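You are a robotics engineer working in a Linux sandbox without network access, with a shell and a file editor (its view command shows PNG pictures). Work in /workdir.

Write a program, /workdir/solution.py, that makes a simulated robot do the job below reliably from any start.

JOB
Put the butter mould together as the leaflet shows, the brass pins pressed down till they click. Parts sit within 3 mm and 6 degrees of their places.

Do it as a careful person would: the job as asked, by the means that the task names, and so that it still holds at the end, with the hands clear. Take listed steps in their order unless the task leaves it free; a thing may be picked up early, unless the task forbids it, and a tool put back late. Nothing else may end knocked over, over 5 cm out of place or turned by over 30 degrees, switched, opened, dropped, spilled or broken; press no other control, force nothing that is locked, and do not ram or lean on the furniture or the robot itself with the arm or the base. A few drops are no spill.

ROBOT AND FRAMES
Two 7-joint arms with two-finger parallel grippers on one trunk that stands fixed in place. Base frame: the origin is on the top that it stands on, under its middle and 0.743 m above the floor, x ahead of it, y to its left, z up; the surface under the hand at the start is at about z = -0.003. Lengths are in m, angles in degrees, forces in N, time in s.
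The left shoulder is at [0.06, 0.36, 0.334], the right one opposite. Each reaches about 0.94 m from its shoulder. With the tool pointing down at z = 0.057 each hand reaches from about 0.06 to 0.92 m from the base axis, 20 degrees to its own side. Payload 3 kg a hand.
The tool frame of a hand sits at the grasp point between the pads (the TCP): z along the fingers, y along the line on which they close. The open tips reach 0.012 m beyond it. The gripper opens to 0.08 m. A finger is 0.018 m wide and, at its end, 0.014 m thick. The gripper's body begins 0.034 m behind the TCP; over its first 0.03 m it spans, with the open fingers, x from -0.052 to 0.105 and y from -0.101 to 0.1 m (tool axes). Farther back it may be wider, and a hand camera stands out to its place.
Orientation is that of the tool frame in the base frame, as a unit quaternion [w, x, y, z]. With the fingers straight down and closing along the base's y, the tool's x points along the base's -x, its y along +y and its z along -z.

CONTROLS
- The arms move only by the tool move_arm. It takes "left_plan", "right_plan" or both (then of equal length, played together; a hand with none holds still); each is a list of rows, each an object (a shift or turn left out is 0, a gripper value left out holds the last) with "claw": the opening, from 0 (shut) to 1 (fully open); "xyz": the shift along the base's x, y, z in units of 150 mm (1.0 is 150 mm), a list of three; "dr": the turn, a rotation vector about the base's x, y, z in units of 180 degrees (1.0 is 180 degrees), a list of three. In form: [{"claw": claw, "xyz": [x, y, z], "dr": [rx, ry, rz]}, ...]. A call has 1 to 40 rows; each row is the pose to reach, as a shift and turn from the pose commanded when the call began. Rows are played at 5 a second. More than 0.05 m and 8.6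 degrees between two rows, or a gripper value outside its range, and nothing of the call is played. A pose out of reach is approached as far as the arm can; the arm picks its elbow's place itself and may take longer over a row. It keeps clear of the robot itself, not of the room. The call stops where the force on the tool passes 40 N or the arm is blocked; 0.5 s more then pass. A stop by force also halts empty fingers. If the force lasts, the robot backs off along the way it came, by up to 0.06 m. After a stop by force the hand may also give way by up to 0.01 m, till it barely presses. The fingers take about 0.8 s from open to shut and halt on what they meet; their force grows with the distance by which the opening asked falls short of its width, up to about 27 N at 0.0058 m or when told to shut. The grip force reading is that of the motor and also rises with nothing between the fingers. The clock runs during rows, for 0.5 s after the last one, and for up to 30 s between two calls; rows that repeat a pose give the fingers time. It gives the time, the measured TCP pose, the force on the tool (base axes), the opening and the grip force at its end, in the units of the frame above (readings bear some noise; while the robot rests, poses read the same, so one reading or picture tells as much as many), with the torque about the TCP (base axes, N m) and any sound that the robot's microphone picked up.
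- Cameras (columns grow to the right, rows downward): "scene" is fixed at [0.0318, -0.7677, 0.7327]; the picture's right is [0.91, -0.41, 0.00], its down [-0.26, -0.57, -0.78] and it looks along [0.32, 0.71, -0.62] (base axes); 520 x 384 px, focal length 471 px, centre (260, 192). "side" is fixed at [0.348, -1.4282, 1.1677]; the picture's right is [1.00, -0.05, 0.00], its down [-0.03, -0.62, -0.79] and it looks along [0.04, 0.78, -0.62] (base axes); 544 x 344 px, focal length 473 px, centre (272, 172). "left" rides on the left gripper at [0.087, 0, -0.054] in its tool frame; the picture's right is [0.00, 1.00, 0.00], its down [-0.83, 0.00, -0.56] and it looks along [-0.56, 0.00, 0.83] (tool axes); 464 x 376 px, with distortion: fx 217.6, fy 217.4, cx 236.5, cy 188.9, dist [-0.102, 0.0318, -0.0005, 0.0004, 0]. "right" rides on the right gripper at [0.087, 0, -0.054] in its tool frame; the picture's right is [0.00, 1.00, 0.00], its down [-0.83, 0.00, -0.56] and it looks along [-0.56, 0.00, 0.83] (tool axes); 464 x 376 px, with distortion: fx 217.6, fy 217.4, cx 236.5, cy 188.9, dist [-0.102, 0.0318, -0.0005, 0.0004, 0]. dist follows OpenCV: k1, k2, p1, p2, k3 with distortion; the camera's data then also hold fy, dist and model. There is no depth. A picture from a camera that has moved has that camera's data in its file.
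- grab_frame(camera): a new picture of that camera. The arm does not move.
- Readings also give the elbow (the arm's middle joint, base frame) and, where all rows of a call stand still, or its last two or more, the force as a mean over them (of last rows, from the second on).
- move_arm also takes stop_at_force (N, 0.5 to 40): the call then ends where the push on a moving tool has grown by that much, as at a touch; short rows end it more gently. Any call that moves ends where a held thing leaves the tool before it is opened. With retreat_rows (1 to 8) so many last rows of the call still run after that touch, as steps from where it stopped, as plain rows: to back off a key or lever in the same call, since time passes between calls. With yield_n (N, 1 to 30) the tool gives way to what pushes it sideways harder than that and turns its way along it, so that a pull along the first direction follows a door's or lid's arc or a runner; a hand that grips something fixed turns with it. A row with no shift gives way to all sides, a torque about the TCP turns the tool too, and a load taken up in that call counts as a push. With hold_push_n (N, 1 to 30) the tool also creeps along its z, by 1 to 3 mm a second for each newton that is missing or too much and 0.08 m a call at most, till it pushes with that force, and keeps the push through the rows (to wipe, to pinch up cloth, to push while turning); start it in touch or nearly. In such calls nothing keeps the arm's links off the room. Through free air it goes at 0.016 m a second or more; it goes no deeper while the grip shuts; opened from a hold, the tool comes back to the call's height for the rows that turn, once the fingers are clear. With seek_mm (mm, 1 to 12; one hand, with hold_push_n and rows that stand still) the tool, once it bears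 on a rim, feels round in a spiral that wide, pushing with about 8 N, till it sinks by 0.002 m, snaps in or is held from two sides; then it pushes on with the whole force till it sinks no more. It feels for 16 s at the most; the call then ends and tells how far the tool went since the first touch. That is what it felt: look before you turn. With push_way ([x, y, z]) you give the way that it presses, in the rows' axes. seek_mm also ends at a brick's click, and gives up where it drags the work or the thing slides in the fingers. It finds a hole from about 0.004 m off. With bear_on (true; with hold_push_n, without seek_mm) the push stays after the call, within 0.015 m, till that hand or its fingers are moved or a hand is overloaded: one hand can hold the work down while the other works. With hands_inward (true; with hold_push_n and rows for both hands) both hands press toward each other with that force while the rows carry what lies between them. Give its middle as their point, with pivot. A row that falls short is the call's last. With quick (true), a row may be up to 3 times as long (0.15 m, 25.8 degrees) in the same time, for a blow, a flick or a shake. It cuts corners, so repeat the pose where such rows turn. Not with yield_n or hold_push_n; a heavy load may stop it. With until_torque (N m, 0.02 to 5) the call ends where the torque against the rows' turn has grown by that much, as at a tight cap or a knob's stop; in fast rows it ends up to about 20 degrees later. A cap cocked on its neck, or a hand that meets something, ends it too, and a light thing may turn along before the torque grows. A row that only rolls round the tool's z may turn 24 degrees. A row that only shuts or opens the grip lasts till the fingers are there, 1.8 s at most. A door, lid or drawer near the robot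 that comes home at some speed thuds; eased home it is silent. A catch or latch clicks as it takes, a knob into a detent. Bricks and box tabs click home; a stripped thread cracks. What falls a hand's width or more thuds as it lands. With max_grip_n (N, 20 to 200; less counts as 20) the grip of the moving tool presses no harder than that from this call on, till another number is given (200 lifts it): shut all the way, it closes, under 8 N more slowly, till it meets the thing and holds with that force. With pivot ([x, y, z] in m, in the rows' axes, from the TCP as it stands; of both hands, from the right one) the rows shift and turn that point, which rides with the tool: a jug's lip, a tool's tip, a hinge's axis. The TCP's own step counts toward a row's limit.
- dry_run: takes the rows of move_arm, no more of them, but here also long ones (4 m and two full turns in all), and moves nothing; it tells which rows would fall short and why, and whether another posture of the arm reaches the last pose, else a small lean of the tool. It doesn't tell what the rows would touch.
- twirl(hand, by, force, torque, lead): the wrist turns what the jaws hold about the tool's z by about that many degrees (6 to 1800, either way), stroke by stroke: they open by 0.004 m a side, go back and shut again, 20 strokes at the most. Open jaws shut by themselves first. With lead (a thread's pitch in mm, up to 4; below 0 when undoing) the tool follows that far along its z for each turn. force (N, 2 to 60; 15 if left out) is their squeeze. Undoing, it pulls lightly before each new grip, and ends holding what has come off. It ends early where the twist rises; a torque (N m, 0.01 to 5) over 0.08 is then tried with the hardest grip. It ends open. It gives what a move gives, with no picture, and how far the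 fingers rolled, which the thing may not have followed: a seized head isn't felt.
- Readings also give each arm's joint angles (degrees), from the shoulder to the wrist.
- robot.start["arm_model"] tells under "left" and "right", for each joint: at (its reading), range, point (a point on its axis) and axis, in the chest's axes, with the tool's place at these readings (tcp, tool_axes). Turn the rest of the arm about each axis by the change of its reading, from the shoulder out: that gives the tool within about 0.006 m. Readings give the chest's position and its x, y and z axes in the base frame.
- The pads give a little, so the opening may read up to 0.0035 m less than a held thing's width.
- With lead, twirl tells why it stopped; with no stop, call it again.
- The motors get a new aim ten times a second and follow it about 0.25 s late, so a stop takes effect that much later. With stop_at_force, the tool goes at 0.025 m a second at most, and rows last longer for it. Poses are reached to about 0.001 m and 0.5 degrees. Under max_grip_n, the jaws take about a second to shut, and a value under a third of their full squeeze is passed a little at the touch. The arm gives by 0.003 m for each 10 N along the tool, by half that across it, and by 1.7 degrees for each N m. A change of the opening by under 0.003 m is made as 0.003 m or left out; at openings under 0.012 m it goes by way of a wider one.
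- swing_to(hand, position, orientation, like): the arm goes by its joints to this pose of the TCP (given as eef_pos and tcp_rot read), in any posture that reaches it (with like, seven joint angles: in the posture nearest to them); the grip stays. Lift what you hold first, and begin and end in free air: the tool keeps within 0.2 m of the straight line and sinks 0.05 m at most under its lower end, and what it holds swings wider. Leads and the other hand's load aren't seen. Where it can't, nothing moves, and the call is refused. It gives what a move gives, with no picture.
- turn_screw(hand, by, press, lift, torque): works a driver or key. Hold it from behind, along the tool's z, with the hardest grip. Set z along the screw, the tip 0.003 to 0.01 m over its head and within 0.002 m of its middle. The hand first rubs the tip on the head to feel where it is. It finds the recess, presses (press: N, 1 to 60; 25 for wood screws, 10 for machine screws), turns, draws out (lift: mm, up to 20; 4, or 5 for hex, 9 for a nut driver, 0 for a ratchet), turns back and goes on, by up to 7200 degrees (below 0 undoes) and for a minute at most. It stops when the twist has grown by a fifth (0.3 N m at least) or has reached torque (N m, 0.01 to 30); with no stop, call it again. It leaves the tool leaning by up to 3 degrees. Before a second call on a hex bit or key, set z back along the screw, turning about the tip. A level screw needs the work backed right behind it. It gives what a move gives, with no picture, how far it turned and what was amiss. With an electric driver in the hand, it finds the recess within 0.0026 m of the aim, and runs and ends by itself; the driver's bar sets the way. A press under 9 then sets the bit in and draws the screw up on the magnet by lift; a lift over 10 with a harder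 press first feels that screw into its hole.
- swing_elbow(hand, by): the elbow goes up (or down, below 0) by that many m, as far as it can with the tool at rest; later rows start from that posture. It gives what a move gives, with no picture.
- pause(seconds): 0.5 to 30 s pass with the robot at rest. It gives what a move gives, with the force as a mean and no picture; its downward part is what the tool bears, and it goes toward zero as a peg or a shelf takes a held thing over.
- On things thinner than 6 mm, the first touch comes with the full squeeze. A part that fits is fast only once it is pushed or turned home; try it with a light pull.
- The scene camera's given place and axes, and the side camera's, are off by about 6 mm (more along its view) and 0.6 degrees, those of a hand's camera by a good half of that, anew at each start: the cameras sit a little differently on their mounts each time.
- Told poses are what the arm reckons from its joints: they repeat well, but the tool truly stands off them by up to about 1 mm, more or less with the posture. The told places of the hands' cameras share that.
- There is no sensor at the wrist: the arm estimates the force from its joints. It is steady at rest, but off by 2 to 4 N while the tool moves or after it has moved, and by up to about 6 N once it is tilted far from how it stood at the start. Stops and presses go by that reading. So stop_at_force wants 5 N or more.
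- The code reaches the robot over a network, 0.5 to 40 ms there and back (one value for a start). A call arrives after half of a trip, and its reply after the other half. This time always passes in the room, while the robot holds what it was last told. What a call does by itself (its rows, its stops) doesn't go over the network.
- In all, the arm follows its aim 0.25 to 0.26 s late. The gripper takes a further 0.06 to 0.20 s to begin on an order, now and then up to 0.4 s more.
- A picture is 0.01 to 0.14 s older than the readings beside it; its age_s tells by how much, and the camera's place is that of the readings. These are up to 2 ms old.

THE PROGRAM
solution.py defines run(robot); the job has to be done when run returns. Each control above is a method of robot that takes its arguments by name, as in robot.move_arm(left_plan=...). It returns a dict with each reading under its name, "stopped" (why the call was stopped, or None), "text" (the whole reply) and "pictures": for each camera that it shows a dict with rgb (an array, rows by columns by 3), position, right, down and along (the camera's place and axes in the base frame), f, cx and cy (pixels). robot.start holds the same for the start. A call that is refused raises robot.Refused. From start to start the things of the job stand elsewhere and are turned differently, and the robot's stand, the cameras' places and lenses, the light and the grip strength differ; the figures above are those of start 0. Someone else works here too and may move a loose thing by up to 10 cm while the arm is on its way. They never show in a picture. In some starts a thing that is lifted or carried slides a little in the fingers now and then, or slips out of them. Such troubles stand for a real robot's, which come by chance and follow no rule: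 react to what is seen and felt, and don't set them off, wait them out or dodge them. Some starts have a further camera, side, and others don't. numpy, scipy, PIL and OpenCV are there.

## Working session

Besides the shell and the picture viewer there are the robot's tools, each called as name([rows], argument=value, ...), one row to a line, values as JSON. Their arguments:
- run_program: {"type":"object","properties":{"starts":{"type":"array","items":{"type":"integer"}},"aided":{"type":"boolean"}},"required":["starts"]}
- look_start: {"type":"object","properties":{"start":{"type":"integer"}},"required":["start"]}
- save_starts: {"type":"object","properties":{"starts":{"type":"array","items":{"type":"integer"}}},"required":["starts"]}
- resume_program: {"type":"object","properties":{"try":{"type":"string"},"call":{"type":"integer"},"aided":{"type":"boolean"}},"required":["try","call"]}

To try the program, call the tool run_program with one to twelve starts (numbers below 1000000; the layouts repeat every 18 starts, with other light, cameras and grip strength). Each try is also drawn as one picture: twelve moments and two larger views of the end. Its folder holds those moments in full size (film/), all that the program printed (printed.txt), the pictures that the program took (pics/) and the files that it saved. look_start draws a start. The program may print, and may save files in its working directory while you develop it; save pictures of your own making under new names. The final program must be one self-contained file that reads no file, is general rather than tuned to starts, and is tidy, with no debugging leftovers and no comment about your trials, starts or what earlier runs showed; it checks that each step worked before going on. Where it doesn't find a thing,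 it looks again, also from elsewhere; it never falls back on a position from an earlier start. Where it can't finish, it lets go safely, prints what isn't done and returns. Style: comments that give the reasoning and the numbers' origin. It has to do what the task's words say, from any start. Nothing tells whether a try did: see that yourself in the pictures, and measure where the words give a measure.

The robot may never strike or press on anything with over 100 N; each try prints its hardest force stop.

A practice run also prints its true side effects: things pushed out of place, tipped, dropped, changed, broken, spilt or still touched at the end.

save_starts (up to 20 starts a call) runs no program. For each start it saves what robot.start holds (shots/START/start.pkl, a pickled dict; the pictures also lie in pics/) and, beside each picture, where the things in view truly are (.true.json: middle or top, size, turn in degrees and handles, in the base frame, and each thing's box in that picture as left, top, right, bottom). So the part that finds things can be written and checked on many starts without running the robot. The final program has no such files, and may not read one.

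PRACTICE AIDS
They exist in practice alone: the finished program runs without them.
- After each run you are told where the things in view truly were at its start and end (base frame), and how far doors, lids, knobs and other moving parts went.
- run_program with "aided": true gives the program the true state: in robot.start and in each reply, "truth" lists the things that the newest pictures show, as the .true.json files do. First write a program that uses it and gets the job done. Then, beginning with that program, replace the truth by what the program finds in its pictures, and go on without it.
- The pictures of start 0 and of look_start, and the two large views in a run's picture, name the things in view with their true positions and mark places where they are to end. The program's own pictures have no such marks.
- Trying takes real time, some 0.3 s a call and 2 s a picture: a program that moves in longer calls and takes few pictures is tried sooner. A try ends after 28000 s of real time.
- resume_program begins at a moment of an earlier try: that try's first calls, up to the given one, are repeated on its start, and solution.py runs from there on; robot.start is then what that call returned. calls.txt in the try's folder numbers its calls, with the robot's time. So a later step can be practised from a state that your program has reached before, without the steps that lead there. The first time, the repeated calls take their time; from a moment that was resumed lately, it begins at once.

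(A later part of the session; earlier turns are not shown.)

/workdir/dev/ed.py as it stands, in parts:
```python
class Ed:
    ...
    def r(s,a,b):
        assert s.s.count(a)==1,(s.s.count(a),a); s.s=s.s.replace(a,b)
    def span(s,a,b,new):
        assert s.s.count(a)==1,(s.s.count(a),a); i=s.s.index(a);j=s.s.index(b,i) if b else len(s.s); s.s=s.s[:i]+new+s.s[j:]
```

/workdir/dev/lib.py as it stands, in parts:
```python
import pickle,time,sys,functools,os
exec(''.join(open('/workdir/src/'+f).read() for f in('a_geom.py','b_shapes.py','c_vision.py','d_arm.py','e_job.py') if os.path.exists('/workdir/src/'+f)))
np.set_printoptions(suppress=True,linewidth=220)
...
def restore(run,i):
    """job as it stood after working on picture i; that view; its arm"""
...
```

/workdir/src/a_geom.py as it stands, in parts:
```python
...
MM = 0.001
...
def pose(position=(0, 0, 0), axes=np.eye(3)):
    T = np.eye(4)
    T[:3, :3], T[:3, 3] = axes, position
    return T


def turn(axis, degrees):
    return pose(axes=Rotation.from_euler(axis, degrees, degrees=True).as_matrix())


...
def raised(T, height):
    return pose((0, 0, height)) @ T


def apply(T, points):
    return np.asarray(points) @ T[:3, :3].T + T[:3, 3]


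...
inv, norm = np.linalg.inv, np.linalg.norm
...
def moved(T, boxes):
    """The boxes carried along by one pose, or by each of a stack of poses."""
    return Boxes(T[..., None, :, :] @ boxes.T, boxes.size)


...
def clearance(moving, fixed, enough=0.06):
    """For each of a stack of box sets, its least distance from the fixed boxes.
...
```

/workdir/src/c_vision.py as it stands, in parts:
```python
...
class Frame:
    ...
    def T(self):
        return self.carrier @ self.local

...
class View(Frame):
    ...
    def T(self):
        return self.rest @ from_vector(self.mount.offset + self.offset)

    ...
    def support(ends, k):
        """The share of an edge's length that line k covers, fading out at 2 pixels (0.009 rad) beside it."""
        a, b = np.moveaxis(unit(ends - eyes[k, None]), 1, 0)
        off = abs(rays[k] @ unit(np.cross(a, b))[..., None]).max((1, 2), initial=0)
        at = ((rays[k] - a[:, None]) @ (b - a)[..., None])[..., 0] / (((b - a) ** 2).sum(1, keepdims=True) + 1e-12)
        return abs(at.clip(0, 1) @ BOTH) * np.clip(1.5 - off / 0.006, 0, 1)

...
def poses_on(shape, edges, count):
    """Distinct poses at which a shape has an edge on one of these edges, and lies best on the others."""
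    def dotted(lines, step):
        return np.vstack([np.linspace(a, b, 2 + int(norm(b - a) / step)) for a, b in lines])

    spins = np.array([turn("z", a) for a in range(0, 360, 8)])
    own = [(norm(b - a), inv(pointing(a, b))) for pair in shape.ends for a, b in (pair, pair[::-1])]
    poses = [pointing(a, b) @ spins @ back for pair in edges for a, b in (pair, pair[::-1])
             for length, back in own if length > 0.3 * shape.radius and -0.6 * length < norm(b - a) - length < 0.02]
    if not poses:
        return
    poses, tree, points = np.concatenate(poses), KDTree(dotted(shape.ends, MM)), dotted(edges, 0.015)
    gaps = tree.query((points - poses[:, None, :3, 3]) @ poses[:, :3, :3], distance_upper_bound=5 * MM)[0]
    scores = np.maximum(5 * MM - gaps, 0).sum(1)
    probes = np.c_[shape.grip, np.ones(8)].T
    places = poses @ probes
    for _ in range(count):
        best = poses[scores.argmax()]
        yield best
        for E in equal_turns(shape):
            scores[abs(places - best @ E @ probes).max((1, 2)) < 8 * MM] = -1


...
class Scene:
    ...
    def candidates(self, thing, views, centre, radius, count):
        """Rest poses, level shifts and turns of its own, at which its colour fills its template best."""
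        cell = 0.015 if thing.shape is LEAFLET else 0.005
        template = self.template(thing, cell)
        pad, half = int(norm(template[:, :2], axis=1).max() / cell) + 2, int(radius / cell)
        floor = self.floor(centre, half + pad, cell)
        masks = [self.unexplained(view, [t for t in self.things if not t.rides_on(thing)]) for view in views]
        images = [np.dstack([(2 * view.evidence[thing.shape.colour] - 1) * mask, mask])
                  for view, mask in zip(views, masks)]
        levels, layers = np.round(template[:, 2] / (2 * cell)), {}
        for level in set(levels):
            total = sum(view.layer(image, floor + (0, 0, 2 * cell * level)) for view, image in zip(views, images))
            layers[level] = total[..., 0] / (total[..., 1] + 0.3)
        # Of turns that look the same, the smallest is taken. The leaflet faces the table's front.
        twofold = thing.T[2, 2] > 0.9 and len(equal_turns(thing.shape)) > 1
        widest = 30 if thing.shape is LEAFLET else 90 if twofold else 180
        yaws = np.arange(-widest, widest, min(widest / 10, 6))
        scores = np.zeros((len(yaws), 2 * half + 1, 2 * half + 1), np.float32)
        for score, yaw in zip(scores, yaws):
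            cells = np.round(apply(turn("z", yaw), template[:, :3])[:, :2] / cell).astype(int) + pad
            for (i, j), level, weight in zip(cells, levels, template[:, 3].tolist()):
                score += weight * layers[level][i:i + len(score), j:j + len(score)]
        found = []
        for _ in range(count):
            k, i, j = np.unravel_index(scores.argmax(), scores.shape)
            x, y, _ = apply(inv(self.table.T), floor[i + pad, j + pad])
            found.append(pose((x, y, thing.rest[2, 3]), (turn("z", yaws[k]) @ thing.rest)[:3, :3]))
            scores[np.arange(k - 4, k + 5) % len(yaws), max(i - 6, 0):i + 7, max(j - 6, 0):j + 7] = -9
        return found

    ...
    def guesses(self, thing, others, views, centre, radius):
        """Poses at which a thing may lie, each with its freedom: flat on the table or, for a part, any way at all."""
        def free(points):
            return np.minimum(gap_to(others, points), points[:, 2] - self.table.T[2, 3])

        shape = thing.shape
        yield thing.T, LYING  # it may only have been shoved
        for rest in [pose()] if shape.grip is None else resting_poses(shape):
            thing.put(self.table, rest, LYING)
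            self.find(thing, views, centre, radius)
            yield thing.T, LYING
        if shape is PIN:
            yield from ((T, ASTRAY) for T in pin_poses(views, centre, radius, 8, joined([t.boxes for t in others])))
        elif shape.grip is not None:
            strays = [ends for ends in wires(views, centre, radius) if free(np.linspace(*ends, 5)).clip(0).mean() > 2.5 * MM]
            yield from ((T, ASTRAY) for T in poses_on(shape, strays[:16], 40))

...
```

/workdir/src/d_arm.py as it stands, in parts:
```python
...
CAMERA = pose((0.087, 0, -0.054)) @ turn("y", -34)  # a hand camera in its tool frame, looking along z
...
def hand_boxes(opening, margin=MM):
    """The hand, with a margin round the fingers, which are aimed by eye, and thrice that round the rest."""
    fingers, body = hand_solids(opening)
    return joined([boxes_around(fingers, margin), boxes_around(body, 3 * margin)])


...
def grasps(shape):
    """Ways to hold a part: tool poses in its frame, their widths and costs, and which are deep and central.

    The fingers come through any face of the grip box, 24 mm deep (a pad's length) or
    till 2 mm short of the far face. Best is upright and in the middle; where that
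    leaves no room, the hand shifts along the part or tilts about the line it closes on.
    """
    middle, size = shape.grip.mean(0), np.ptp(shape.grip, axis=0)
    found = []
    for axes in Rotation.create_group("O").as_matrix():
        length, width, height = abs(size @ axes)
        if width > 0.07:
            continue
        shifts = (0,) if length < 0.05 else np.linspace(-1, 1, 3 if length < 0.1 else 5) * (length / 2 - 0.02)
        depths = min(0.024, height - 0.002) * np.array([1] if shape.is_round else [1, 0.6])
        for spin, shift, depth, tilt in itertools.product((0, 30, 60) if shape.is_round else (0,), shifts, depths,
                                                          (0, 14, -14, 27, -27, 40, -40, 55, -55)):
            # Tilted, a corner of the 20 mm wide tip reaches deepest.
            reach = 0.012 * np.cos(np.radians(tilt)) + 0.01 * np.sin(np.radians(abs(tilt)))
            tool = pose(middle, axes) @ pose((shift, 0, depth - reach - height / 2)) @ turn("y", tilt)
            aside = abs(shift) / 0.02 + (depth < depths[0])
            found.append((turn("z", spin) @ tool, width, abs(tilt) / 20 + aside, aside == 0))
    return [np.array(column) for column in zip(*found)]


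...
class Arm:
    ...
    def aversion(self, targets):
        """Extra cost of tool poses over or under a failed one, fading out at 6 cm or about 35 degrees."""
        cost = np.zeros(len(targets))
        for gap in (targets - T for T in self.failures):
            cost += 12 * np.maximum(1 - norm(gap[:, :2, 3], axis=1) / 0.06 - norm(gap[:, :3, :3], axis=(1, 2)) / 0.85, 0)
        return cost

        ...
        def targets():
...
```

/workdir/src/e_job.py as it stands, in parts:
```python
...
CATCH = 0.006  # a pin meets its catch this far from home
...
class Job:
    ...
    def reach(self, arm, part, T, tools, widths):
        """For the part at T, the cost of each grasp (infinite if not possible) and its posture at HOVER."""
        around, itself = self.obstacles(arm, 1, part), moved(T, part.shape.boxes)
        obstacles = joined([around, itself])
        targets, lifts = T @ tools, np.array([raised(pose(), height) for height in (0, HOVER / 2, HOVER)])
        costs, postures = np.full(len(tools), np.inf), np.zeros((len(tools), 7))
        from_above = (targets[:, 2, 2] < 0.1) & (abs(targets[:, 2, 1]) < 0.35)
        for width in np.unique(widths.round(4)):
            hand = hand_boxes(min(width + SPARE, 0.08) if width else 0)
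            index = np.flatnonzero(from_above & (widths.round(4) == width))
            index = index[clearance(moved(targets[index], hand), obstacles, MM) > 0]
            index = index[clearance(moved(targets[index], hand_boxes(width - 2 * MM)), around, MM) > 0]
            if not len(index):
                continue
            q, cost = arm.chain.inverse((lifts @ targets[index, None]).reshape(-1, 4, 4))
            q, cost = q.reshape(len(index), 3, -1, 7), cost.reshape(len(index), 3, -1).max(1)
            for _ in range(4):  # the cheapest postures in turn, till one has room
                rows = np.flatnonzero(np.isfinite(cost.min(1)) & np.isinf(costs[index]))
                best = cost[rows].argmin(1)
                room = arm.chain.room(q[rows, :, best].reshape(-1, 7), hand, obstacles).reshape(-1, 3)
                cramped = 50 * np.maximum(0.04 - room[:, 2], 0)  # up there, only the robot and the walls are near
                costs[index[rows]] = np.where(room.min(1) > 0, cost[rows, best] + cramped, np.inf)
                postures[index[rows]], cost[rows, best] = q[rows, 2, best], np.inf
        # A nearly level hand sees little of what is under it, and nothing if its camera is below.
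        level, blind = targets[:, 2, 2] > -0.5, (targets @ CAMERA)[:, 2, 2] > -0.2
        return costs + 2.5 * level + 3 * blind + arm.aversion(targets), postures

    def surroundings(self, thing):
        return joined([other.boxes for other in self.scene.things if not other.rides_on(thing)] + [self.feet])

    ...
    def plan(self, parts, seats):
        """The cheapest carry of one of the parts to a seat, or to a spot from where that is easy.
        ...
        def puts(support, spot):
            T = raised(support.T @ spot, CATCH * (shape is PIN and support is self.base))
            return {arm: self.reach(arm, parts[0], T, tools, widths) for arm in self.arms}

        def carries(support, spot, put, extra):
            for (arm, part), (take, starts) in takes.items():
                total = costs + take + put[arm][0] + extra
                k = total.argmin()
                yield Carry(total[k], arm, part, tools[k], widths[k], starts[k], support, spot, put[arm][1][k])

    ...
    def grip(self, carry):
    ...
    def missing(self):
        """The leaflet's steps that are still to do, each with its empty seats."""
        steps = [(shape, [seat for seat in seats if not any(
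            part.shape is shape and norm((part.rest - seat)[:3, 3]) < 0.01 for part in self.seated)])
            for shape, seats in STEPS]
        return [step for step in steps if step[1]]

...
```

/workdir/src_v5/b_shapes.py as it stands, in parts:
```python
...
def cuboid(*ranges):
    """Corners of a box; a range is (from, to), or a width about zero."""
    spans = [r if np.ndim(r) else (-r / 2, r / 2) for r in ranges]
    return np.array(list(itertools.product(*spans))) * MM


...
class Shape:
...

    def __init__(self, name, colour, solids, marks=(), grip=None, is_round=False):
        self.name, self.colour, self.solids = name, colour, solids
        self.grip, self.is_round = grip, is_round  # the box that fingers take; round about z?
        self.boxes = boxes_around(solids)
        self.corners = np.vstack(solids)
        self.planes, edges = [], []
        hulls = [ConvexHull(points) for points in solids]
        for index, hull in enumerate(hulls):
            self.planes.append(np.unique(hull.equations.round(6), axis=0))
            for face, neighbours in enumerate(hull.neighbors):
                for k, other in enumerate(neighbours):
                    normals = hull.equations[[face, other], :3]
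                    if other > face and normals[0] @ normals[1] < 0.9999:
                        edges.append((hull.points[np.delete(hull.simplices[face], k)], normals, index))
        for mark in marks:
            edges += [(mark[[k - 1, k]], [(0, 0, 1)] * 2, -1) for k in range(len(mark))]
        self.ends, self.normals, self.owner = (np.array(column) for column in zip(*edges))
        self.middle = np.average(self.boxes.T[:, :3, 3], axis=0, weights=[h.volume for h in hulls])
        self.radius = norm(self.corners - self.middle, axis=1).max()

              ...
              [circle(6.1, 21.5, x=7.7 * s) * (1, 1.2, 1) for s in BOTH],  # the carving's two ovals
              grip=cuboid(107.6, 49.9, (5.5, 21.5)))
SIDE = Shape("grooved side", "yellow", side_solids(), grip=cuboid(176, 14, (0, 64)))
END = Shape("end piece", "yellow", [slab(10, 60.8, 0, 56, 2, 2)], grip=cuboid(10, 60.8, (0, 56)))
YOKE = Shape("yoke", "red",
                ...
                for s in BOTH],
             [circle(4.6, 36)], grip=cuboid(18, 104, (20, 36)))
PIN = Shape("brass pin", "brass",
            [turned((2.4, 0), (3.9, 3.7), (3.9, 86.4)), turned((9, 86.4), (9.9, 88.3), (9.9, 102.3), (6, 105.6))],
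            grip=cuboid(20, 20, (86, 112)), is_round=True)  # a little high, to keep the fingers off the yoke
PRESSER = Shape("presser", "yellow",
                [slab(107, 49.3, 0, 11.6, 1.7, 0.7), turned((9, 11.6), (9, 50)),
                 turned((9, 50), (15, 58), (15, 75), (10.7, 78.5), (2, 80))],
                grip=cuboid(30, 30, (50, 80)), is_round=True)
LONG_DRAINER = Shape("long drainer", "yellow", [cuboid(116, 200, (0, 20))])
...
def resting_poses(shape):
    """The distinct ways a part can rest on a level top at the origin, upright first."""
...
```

```bash
cd /workdir/dev; grep -n "\.grip\b\|grip=" ../src/[a-e]*.py | cut -c1-170; cat > s4.py <<'E'
from ed import Ed
import re
with Ed('e_job.py') as e:
    e.span('''        # A nearly level hand sees''','''    def surroundings''','''        # A hand that leans by over 30 degrees sees less and less of what is under it, and nothing with its camera below.
        lean, blind = np.maximum(targets[:, 2, 2] + 0.87, 0), (targets @ CAMERA)[:, 2, 2] > -0.2
        return costs + 4 * lean + 3 * blind + arm.aversion(targets), postures

''')
with Ed('b_shapes.py') as e:
    e.r('grip=None','grips=()')
    e.r('self.grip, self.is_round = grip, is_round  # the box that fingers take','self.grips, self.is_round = grips, is_round  # the boxes that fingers take')
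    e.r('grip=cuboid(107.6, 49.9, (5.5, 21.5)))','grips=[cuboid(107.6, 49.9, (5.5, 21.5))])')
    e.r('grip=cuboid(176, 14, (0, 64)))','grips=[cuboid(176, 14, (0, 64))])')
    e.r('grip=cuboid(10, 60.8, (0, 56)))','grips=[cuboid(10, 60.8, (0, 56))])')
    e.r('grip=cuboid(18, 104, (20, 36)))','grips=[cuboid(18, 104, (20, 36))])')
    e.r('grip=cuboid(30, 30, (50, 80)),','grips=[cuboid(30, 30, (50, 80))],')
    e.r('''            grip=cuboid(20, 20, (86, 112)), is_round=True)  # a little high, to keep the fingers off the yoke
''','''            # The head is taken a little high, to keep the fingers off the yoke; the shaft only to fetch a fallen pin.
            grips=[cuboid(20, 20, (86, 112)), cuboid(7.8, 7.8, (0, 86))], is_round=True)
''')
with Ed('c_vision.py') as e:
    e.r('np.c_[shape.grip, np.ones(8)]','np.c_[shape.grips[0], np.ones(8)]')
    e.r('[pose()] if shape.grip is None else resting_poses(shape)','resting_poses(shape) if shape.grips else [pose()]')
    e.r('elif shape.grip is not None:','elif shape.grips:')
with Ed('d_arm.py') as e:
    e.span('''    middle, size = shape.grip.mean(0)''','''        if width > 0.07''','''    found = []
    for box, axes in itertools.product(shape.grips, Rotation.create_group("O").as_matrix()):
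        middle, (length, width, height) = box.mean(0), abs(np.ptp(box, axis=0) @ axes)
''')
    e.r('min(0.024, height - 0.002)','np.clip(height - 0.002, 0.008, 0.024)')
    e.r('any face of the grip box','any face of a grip box')
E
PYTHONPATH=. python s4.py; cat > s2.py <<'E'
from lib import *
for run,i in(('022_start52',714),('021_start12',734),('020_start9',471)):
    j,v,arm=restore(run,i);p=[t for t in j.scene.things if t.shape is PIN and t not in j.seated and t.T[2,2]<.9][0];t0=time.time()
    print(apply(inv(j.base.T),p.middle)*1e3,(inv(j.base.T)@p.T)[:3,2])
    n=j.plan([p],j.missing()[0][1]);print(type(n).__name__,n.cost,n.arm.hand,getattr(n,'width',0),getattr(n,'grasp',pose())[:3,3],time.time()-t0)
E
python s2.py
```

```text
../src/b_shapes.py:34:    def __init__(self, name, colour, solids, marks=(), grip=None, is_round=False):
../src/b_shapes.py:36:        self.grip, self.is_round = grip, is_round  # the box that fingers take; round about z?
../src/b_shapes.py:104:              grip=cuboid(107.6, 49.9, (5.5, 21.5)))
../src/b_shapes.py:105:SIDE = Shape("grooved side", "yellow", side_solids(), grip=cuboid(176, 14, (0, 64)))
../src/b_shapes.py:106:END = Shape("end piece", "yellow", [slab(10, 60.8, 0, 56, 2, 2)], grip=cuboid(10, 60.8, (0, 56)))
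../src/b_shapes.py:111:             [circle(4.6, 36)], grip=cuboid(18, 104, (20, 36)))
../src/b_shapes.py:114:            grip=cuboid(20, 20, (86, 112)), is_round=True)  # a little high, to keep the fingers off the yoke
../src/b_shapes.py:118:                grip=cuboid(30, 30, (50, 80)), is_round=True)
../src/c_vision.py:264:    probes = np.c_[shape.grip, np.ones(8)].T
../src/c_vision.py:462:        for rest in [pose()] if shape.grip is None else resting_poses(shape):
../src/c_vision.py:468:        elif shape.grip is not None:
../src/d_arm.py:150:    middle, size = shape.grip.mean(0), np.ptp(shape.grip, axis=0)
../src/e_job.py:517:        self.grip(carry)
../src/e_job.py:540:        self.grip(carry)
[-110.83551438   -0.65022722   28.74126773] [0.7204013  0.58860679 0.36682967]
Carry 8.474865965565245 left 0.007800000000000001 [0.0079 0.     0.043 ] 21.08949565887451
[-53.65412118  50.51244015  30.1187025 ] [-0.99446902  0.090356    0.05354593]
Nudge 26.1142111400803 right 0 [0. 0. 0.] 10.927949666976929
[132.71148367 208.4026395   25.97140769] [-0.82592782 -0.55809597  0.07982553]
Carry 10.529762280190802 left 0.007800000000000001 [0.00996277 0.         0.066     ] 20.20868420600891
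```

```bash
cd /workdir/dev; cat > s4.py <<'E'
from ed import Ed
with Ed('d_arm.py') as e:
    e.span('''        for spin, shift, depth, tilt in''','''    return [np.array(column) for column in zip(*found)]''','''        shut = hand_boxes(width, 0)
        for shift, depth, tilt in itertools.product(shifts, depths, (0, 14, -14, 27, -27, 40, -40, 55, -55)):
            # Tilted, a corner of the 20 mm wide tip reaches deepest.
            reach = 0.012 * np.cos(np.radians(tilt)) + 0.01 * np.sin(np.radians(abs(tilt)))
            tool = pose(middle, axes) @ pose((shift, 0, depth - reach - height / 2)) @ turn("y", tilt)
            if clearance(moved(tool[None], shut), shape.boxes)[0] > -MM:
                aside = abs(shift) / 0.02 + (depth < depths[0])
                found += [(turn("z", spin) @ tool, width, abs(tilt) / 20 + aside, aside == 0)
                          for spin in ((0, 30, 60) if shape.is_round else (0,))]
''')
E
PYTHONPATH=. python s4.py;  (python sim.py 0 > s0.txt 2>&1 & python sim.py 1 > s1.txt 2>&1; wait; cat s0.txt s1.txt); cd ..; ./build.sh dev
```

```text
 0/ 0  bl:l0  si:l1 r1  pi:r1 l1/14  yo:l0 r2/27  pi:l0 l1  pr:l0  sw 32 [] 44s
 2/ 2  bl:l3/14  si:r0 r0  pi:r0 r0  yo:l0 r0  pi:r0 l0  pr:l0  sw 33 [] 43s
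 4/ 4  bl:r0  si:l0 l2/14  pi:l0 l2/14  yo:r0 l0  pi:l0 l1/14  pr:r0  sw 28 [] 39s
 6/ 6  bl:l2/27  si:l0 l0  pi:l5/27 r10>l4/27  yo:l0 r6/50  pi:l1/14 l3/27  pr:l0  sw 44 [] 39s
 8/ 8  bl:l0  si:l0 l0  pi:[sh r1 en 20/24]r2/14 l7/27  yo:l0 r9>l4/27  pi:r0 l5/50  pr:l0  sw 46 [] 49s
10/10  bl:r1  si:r0 l7>r1/14  pi:l4/27 l8>r1  yo:r0 r1  pi:l2/27 l4/50  pr:r0  sw 46 [] 52s
12/12  bl:r1  si:r0 r1  pi:[sh r7 en 40/24]r0 r4/27  yo:r0 r1  pi:r0 r1/14  pr:l0  sw 31 [] 43s
14/14  bl:l2/14  si:l0 l2  pi:l1 r7>l2/14  yo:l3/14 r3/27  pi:l0 l2/14  pr:r4/40  sw 46 [] 37s
16/16  bl:r1  si:r3 l9/14>r3  pi:l5/27 l10/27>r1  yo:r0 l4/40  pi:l2/27 l4/40  pr:r0  sw 52 [] 52s
 1/ 1  bl:r2/14  si:l0 l0  pi:[sh r1 en 40/24]r1 r7/14>l0  yo:r0 l3/14  pi:r0 l2/14  pr:l0  sw 48 [9, 9] 54s
 3/ 3  bl:r0  si:r2 l7/14  pi:l1 l6>r1  yo:r0 r2/14  pi:l1 l4/40  pr:r0  sw 39 [] 39s
23/23  bl:r0  si:l2/14 l2/14  pi:l1 l5>r0  yo:r0 r1  pi:l0 l3/27  pr:r0  sw 34 [] 39s
25/25  bl:l1  si:l0 r10/14>l0  pi:[ba l0 gr 40/24]r2/14 r5/27  yo:r2/14 r3/27  pi:r1/14 r4/27  pr:l1/14  sw 41 [] 46s
 9/ 9  bl:l2/14  si:l0 l1  pi:l0 l1  yo:l2/27 r5/40  pi:l0 l0  pr:l0  sw 34 [] 36s
11/11  bl:l3/27  si:l0 l1  pi:[ba l0 gr 40/-24]r2/14 l3  yo:r1 r5/40  pi:r1/14 l1/14  pr:r2/27  sw 40 [] 37s
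13/13  bl:r0  si:r0 l2/14  pi:l1/14 l4/27  yo:r0 r2/14  pi:l1 r2/27  pr:r0  sw 33 [] 38s
15/15  bl:l2/14  si:l0 l0  pi:r0 l0  yo:r1 r5/27  pi:r0 l0  pr:r0  sw 31 [] 38s
17/17  bl:r0  si:l3/27 l8/27>r0  pi:[ba r0 gr 20/-24]l3/14 l8/14>r1/14  yo:r0 r1/14  pi:l2/14 l4/40  pr:r0  sw 41 [] 54s
2052 ../solution.py
```

```bash
cd /workdir/dev; cat > s4.py <<'E'
from ed import Ed
with Ed('e_job.py') as e:
    e.span('''            T = raised(support.T @ spot, CATCH''','''
        def carries''','''            T, usable = support.T @ spot, widths
            if shape is PIN and support is self.base:  # it goes in as far as its catch, held by its head
                T, usable = raised(T, CATCH), np.where(widths > 0.012, widths, np.nan)
            return {arm: self.reach(arm, parts[0], T, tools, usable) for arm in self.arms}
''')
E
PYTHONPATH=. python s4.py; cd ..; ./build.sh dev
```

```text
2054 ../solution.py
```

run_program(starts=[44,46,39,41,47,48], aided=true)

```text
start 44: the program ran to its end; ended at 1000 s after 648 calls; force stops 0; side effects: none; picture: runs/023_start44/film.png
truly, at the start (base frame, m): butter mould base middle [0.294, -0.203, 0.004], turned -146.0 degrees; carved print block middle [0.345, -0.345, 0.004], turned -61.0 degrees; grooved side middle [0.19, 0.024, 0.033], turned 26.0 degrees; end piece middle [0.112, 0.181, 0.037], turned -54.0 degrees; wooden yoke middle [0.509, -0.236, 0.011], turned -130.0 degrees; grooved side middle [0.219, -0.035, 0.033], turned 26.0 degrees; end piece middle [0.145, 0.135, 0.037], turned -54.0 degrees; wooden yoke middle [0.642, -0.39, 0.011], turned 11.0 degrees; butter presser middle [0.399, -0.062, 0.033], turned -79.0 degrees; brass pin middle [0.184, 0.234, 0.052], turned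 -54.0 degrees; brass pin middle [0.218, 0.189, 0.052], turned -54.0 degrees; leaflet middle [0.532, 0.068, 0.126], turned -57.0 degrees; short drainer middle [0.161, 0.182, 0.008], turned -54.0 degrees; long drainer middle [0.204, -0.005, 0.003], turned -64.0 degrees
truly, at the end (base frame, m): butter mould base middle [0.294, -0.204, 0.004], turned -146.0 degrees; carved print block middle [0.294, -0.204, 0.02], turned 34.0 degrees; grooved side middle [0.275, -0.176, 0.039], turned -146.0 degrees; end piece middle [0.243, -0.238, 0.043], turned -146.0 degrees; wooden yoke middle [0.359, -0.16, 0.069], turned -146.0 degrees; grooved side middle [0.312, -0.231, 0.039], turned 34.0 degrees; end piece middle [0.344, -0.17, 0.043], turned 34.0 degrees; wooden yoke middle [0.227, -0.25, 0.069], turned -146.0 degrees; butter presser middle [0.292, -0.205, 0.071], turned -145.0 degrees; brass pin middle [0.228, -0.249, 0.054], turned 33.0 degrees; brass pin middle [0.359, -0.16, 0.054], turned 3.0 degrees
Setback: the long drainer was not found.
Setback: the grooved side slipped out of the fingers.
Setback: the end piece slipped out of the fingers.
The butter mould is put together.
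cpu 175 calls 649 pics 109

start 46: the program ran to its end; ended at 694 s after 468 calls; force stops 0; side effects: none; picture: runs/023_start46/film.png
truly, at the start (base frame, m): butter mould base middle [0.201, 0.212, 0.006], turned -177.0 degrees; carved print block middle [0.314, 0.01, 0.006], turned -114.0 degrees; grooved side middle [0.383, 0.429, 0.035], turned -18.0 degrees; end piece middle [0.303, 0.636, 0.039], turned -115.0 degrees; wooden yoke middle [0.375, -0.191, 0.013], turned -173.0 degrees; grooved side middle [0.363, 0.366, 0.035], turned -18.0 degrees; end piece middle [0.279, 0.585, 0.039], turned -115.0 degrees; wooden yoke middle [0.414, 0.035, 0.013], turned 163.0 degrees; butter presser middle [0.429, 0.226, 0.035], turned -174.0 degrees; brass pin middle [0.384, 0.599, 0.054], turned -115.0 degrees; brass pin middle [0.361, 0.548, 0.054], turned -114.0 degrees; leaflet middle [0.602, 0.177, 0.128], turned -93.0 degrees; long drainer middle [0.373, 0.398, 0.005], turned -108.0 degrees; short drainer middle [0.327, 0.594, 0.01], turned -115.0 degrees
truly, at the end (base frame, m): butter mould base middle [0.202, 0.212, 0.006], turned -177.0 degrees; carved print block middle [0.202, 0.212, 0.023], turned -177.0 degrees; grooved side middle [0.2, 0.245, 0.041], turned -177.0 degrees; end piece middle [0.262, 0.215, 0.045], turned 3.0 degrees; wooden yoke middle [0.124, 0.208, 0.071], turned -177.0 degrees; grooved side middle [0.203, 0.179, 0.041], turned 3.0 degrees; end piece middle [0.141, 0.209, 0.045], turned 3.0 degrees; wooden yoke middle [0.28, 0.217, 0.071], turned -177.0 degrees; butter presser middle [0.202, 0.213, 0.073], turned -177.0 degrees; brass pin middle [0.28, 0.217, 0.057], turned -177.0 degrees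; brass pin middle [0.124, 0.207, 0.056], turned 154.0 degrees
The butter mould is put together.
cpu 99 calls 469 pics 74

start 39: the program ran to its end; ended at 147 s after 116 calls; force stops 0; side effects: none; picture: runs/023_start39/film.png
truly, at the start (base frame, m): butter mould base middle [0.275, 0.206, 0.002], turned -63.0 degrees; carved print block middle [0.389, -0.039, 0.001], turned 164.0 degrees; grooved side middle [0.379, 0.454, 0.031], turned -8.0 degrees; end piece middle [0.475, 0.591, 0.035], turned -81.0 degrees; wooden yoke middle [0.312, -0.152, 0.009], turned -107.0 degrees; grooved side middle [0.369, 0.388, 0.031], turned -8.0 degrees; end piece middle [0.483, 0.536, 0.035], turned -81.0 degrees; wooden yoke middle [0.427, 0.071, 0.009], turned -37.0 degrees; butter presser middle [0.473, 0.231, 0.031], turned -137.0 degrees; brass pin middle [0.563, 0.605, 0.049], turned -81.0 degrees; brass pin middle [0.572, 0.55, 0.049], turned -81.0 degrees; leaflet middle [0.68, 0.162, 0.123], turned -97.0 degrees; long drainer middle [0.374, 0.421, 0.001], turned -98.0 degrees; short drainer middle [0.518, 0.57, 0.006], turned -81.0 degrees
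truly, at the end (base frame, m): butter mould base middle [0.275, 0.206, 0.002], turned -63.0 degrees; carved print block middle [0.389, -0.039, 0.001], turned 164.0 degrees; grooved side middle [0.379, 0.454, 0.031], turned -8.0 degrees; end piece middle [0.475, 0.591, 0.035], turned -81.0 degrees; wooden yoke middle [0.312, -0.152, 0.009], turned -107.0 degrees; grooved side middle [0.369, 0.388, 0.031], turned -8.0 degrees; end piece middle [0.483, 0.536, 0.035], turned -81.0 degrees; wooden yoke middle [0.427, 0.071, 0.009], turned -37.0 degrees; butter presser middle [0.473, 0.231, 0.031], turned -137.0 degrees; brass pin middle [0.563, 0.605, 0.049], turned -81.0 degrees; brass pin middle [0.572, 0.55, 0.049], turned -81.0 degrees; leaflet middle [0.68, 0.162, 0.123], turned -97.0 degrees; long drainer middle [0.374, 0.421, 0.001], turned -98.0 degrees; short drainer middle [0.518, 0.57, 0.006], turned -81.0 degrees
Setback: the base was not found.
Setback: the base was not found.
Setback: the base was not found.
Setback: the base was not found.
Not done: nothing was put together, since not all things were found.
cpu 10 calls 117 pics 36

start 41: the program ran to its end; ended at 2924 s after 1649 calls; force stops 0; side effects: none; picture: runs/023_start41/film.png
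truly, at the start (base frame, m): butter mould base middle [0.329, 0.245, 0.001], turned -6.0 degrees; carved print block middle [0.286, 0.015, 0.001], turned -116.0 degrees; grooved side middle [0.46, 0.448, 0.03], turned -8.0 degrees; end piece middle [0.429, 0.614, 0.034], turned -74.0 degrees; wooden yoke middle [0.353, -0.039, 0.008], turned 164.0 degrees; grooved side middle [0.451, 0.383, 0.03], turned -8.0 degrees; end piece middle [0.444, 0.56, 0.034], turned -74.0 degrees; wooden yoke middle [0.387, -0.218, 0.008], turned -97.0 degrees; butter presser middle [0.462, 0.047, 0.03], turned 80.0 degrees; brass pin middle [0.515, 0.639, 0.049], turned -74.0 degrees; brass pin middle [0.531, 0.585, 0.049], turned -74.0 degrees; leaflet middle [0.639, 0.137, 0.123], turned -102.0 degrees; long drainer middle [0.455, 0.416, 0.0], turned -98.0 degrees; short drainer middle [0.475, 0.598, 0.005], turned -74.0 degrees
truly, at the end (base frame, m): butter mould base middle [0.33, 0.245, 0.001], turned -6.0 degrees; carved print block middle [0.33, 0.245, 0.017], turned 174.0 degrees; grooved side middle [0.334, 0.277, 0.036], turned 174.0 degrees; end piece middle [0.391, 0.238, 0.04], turned -6.0 degrees; wooden yoke middle [0.253, 0.254, 0.066], turned -6.0 degrees; grooved side middle [0.327, 0.212, 0.036], turned -6.0 degrees; end piece middle [0.27, 0.252, 0.04], turned 174.0 degrees; wooden yoke middle [0.41, 0.235, 0.066], turned 174.0 degrees; butter presser middle [0.462, 0.047, 0.03], turned 80.0 degrees; brass pin middle [0.409, 0.236, 0.052], turned 142.0 degrees; brass pin middle [0.267, 0.072, -0.002], turned 37.0 degrees
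he brass pin was not found.
Setback: the brass pin slipped out of the fingers.
Setback: the brass pin is not where it was.
Setback: the brass pin is not where it was.
Setback: the brass pin is not where it was.
Setback: the brass pin is not where it was.
Setback: the brass pin is not where it was.
Setback: the brass pin is not where it was.
Setback: the brass pin is not where it was.
Setback: the brass pin is not where it was.
Setback: the brass pin is not where it was.
Setback: the brass pin is not where it was.
Setback: the brass pin is not where it was.
Setback: the brass pin is not where it was.
Setback: the brass pin is not where it was.
Setback: the brass pin is not where it was.
Setback: the brass pin slipped out of the fingers.
Setback: the brass pin is not where it was.
Setback: the brass pin is not where it was.
Setback: the brass pin is not where it was.
Setback: the brass pin is not where it was.
Setback: the brass pin is not where it was.
Setback: the brass pin is not where it was.
Setback: the brass pin is not where it was.
Setback: the brass pin is not where it was.
Setback: the brass pin is not where it was.
Setback: the brass pin is not where it was.
Setback: the brass pin is not where it was.
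Setback: the brass pin is not where it was.
Setback: the brass pin is not where it was.
Setback: the brass pin is not where it was.
Setback: the brass pin is not where it was.
Setback: the brass pin is not where it was.
Setback: the brass pin is not where it was.
Setback: the brass pin is not where it was.
Setback: the brass pin is not where it was.
Setback: the brass pin is not where it was.
Setback: the brass pin is not where it was.
Setback: the brass pin is not where it was.
Setback: the brass pin is not where it was.
Setback: the brass pin is not where it was.
Setback: the brass pin is not where it was.
Setback: the brass pin is not where it was.
Setback: the brass pin is not where it was.
Setback: the brass pin is not where it was.
Setback: the brass pin is not where it was.
Setback: the brass pin is not where it was.
Setback: the brass pin is not where it was.
Setback: the brass pin is not where it was.
Setback: the brass pin is not where it was.
Setback: the brass pin is not where it was.
Setback: the brass pin is not where it was.
Setback: the brass pin is not where it was.
Setback: the brass pin is not where it was.
Setback: the brass pin is not where it was.
Not done: placing the brass pin, placing the presser.
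cpu 575 calls 1650 pics 320

start 47: the program ran to its end; ended at 792 s after 537 calls; force stops 0; side effects: none; picture: runs/023_start47/film.png
truly, at the start (base frame, m): butter mould base middle [0.258, -0.27, 0.01], turned -169.0 degrees; carved print block middle [0.243, -0.387, 0.01], turned -177.0 degrees; grooved side middle [0.241, -0.049, 0.039], turned 31.0 degrees; end piece middle [0.229, 0.15, 0.043], turned -95.0 degrees; wooden yoke middle [0.311, -0.635, 0.017], turned 45.0 degrees; grooved side middle [0.275, -0.106, 0.039], turned 31.0 degrees; end piece middle [0.224, 0.094, 0.043], turned -95.0 degrees; wooden yoke middle [0.438, -0.736, 0.017], turned 8.0 degrees; butter presser middle [0.426, -0.449, 0.039], turned -157.0 degrees; brass pin middle [0.319, 0.142, 0.058], turned -95.0 degrees; brass pin middle [0.314, 0.086, 0.058], turned -95.0 degrees; leaflet middle [0.621, -0.12, 0.132], turned -81.0 degrees; long drainer middle [0.258, -0.077, 0.009], turned -59.0 degrees
truly, at the end (base frame, m): butter mould base middle [0.297, -0.262, 0.01], turned 168.0 degrees; carved print block middle [0.297, -0.262, 0.026], turned 168.0 degrees; grooved side middle [0.291, -0.294, 0.045], turned -12.0 degrees; end piece middle [0.239, -0.249, 0.049], turned -12.0 degrees; wooden yoke middle [0.222, -0.246, 0.075], turned 168.0 degrees; grooved side middle [0.305, -0.23, 0.045], turned 168.0 degrees; end piece middle [0.357, -0.275, 0.049], turned 168.0 degrees; wooden yoke middle [0.374, -0.28, 0.075], turned 168.0 degrees; butter presser middle [0.298, -0.263, 0.077], turned 168.0 degrees; brass pin middle [0.222, -0.246, 0.061], turned -81.0 degrees; brass pin middle [0.374, -0.279, 0.06], turned 17.0 degrees
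Setback: the print block slipped out of the fingers.
Setback: the brass pin slipped out of the fingers.
The butter mould is put together.
cpu 108 calls 538 pics 82

start 48: the program ran to its end; ended at 917 s after 580 calls; force stops 0; side effects: none; picture: runs/023_start48/film.png
truly, at the start (base frame, m): butter mould base middle [0.291, -0.032, 0.004], turned 33.0 degrees; carved print block middle [0.417, -0.079, 0.004], turned -142.0 degrees; grooved side middle [0.161, 0.094, 0.033], turned 32.0 degrees; end piece middle [0.156, 0.254, 0.037], turned -39.0 degrees; wooden yoke middle [0.63, -0.427, 0.011], turned 41.0 degrees; grooved side middle [0.196, 0.038, 0.033], turned 32.0 degrees; end piece middle [0.199, 0.219, 0.037], turned -39.0 degrees; wooden yoke middle [0.463, -0.518, 0.011], turned -82.0 degrees; butter presser middle [0.489, -0.289, 0.033], turned 46.0 degrees; brass pin middle [0.212, 0.324, 0.052], turned -39.0 degrees; brass pin middle [0.256, 0.289, 0.052], turned -39.0 degrees; leaflet middle [0.534, 0.083, 0.126], turned -58.0 degrees; short drainer middle [0.202, 0.268, 0.008], turned -39.0 degrees
truly, at the end (base frame, m): butter mould base middle [0.292, -0.032, 0.004], turned 34.0 degrees; carved print block middle [0.292, -0.032, 0.02], turned -146.0 degrees; grooved side middle [0.31, -0.06, 0.039], turned 34.0 degrees; end piece middle [0.242, -0.066, 0.043], turned 34.0 degrees; wooden yoke middle [0.357, 0.01, 0.069], turned -147.0 degrees; grooved side middle [0.274, -0.005, 0.039], turned -146.0 degrees; end piece middle [0.342, 0.001, 0.043], turned 34.0 degrees; wooden yoke middle [0.228, -0.074, 0.069], turned 34.0 degrees; butter presser middle [0.293, -0.033, 0.071], turned -146.0 degrees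; brass pin middle [0.227, -0.074, 0.054], turned 34.0 degrees; brass pin middle [0.357, 0.01, 0.055], turned -88.0 degrees
Setback: the end piece slipped out of the fingers.
Setback: things near the end piece have been moved.
The butter mould is put together.
cpu 165 calls 581 pics 92
```

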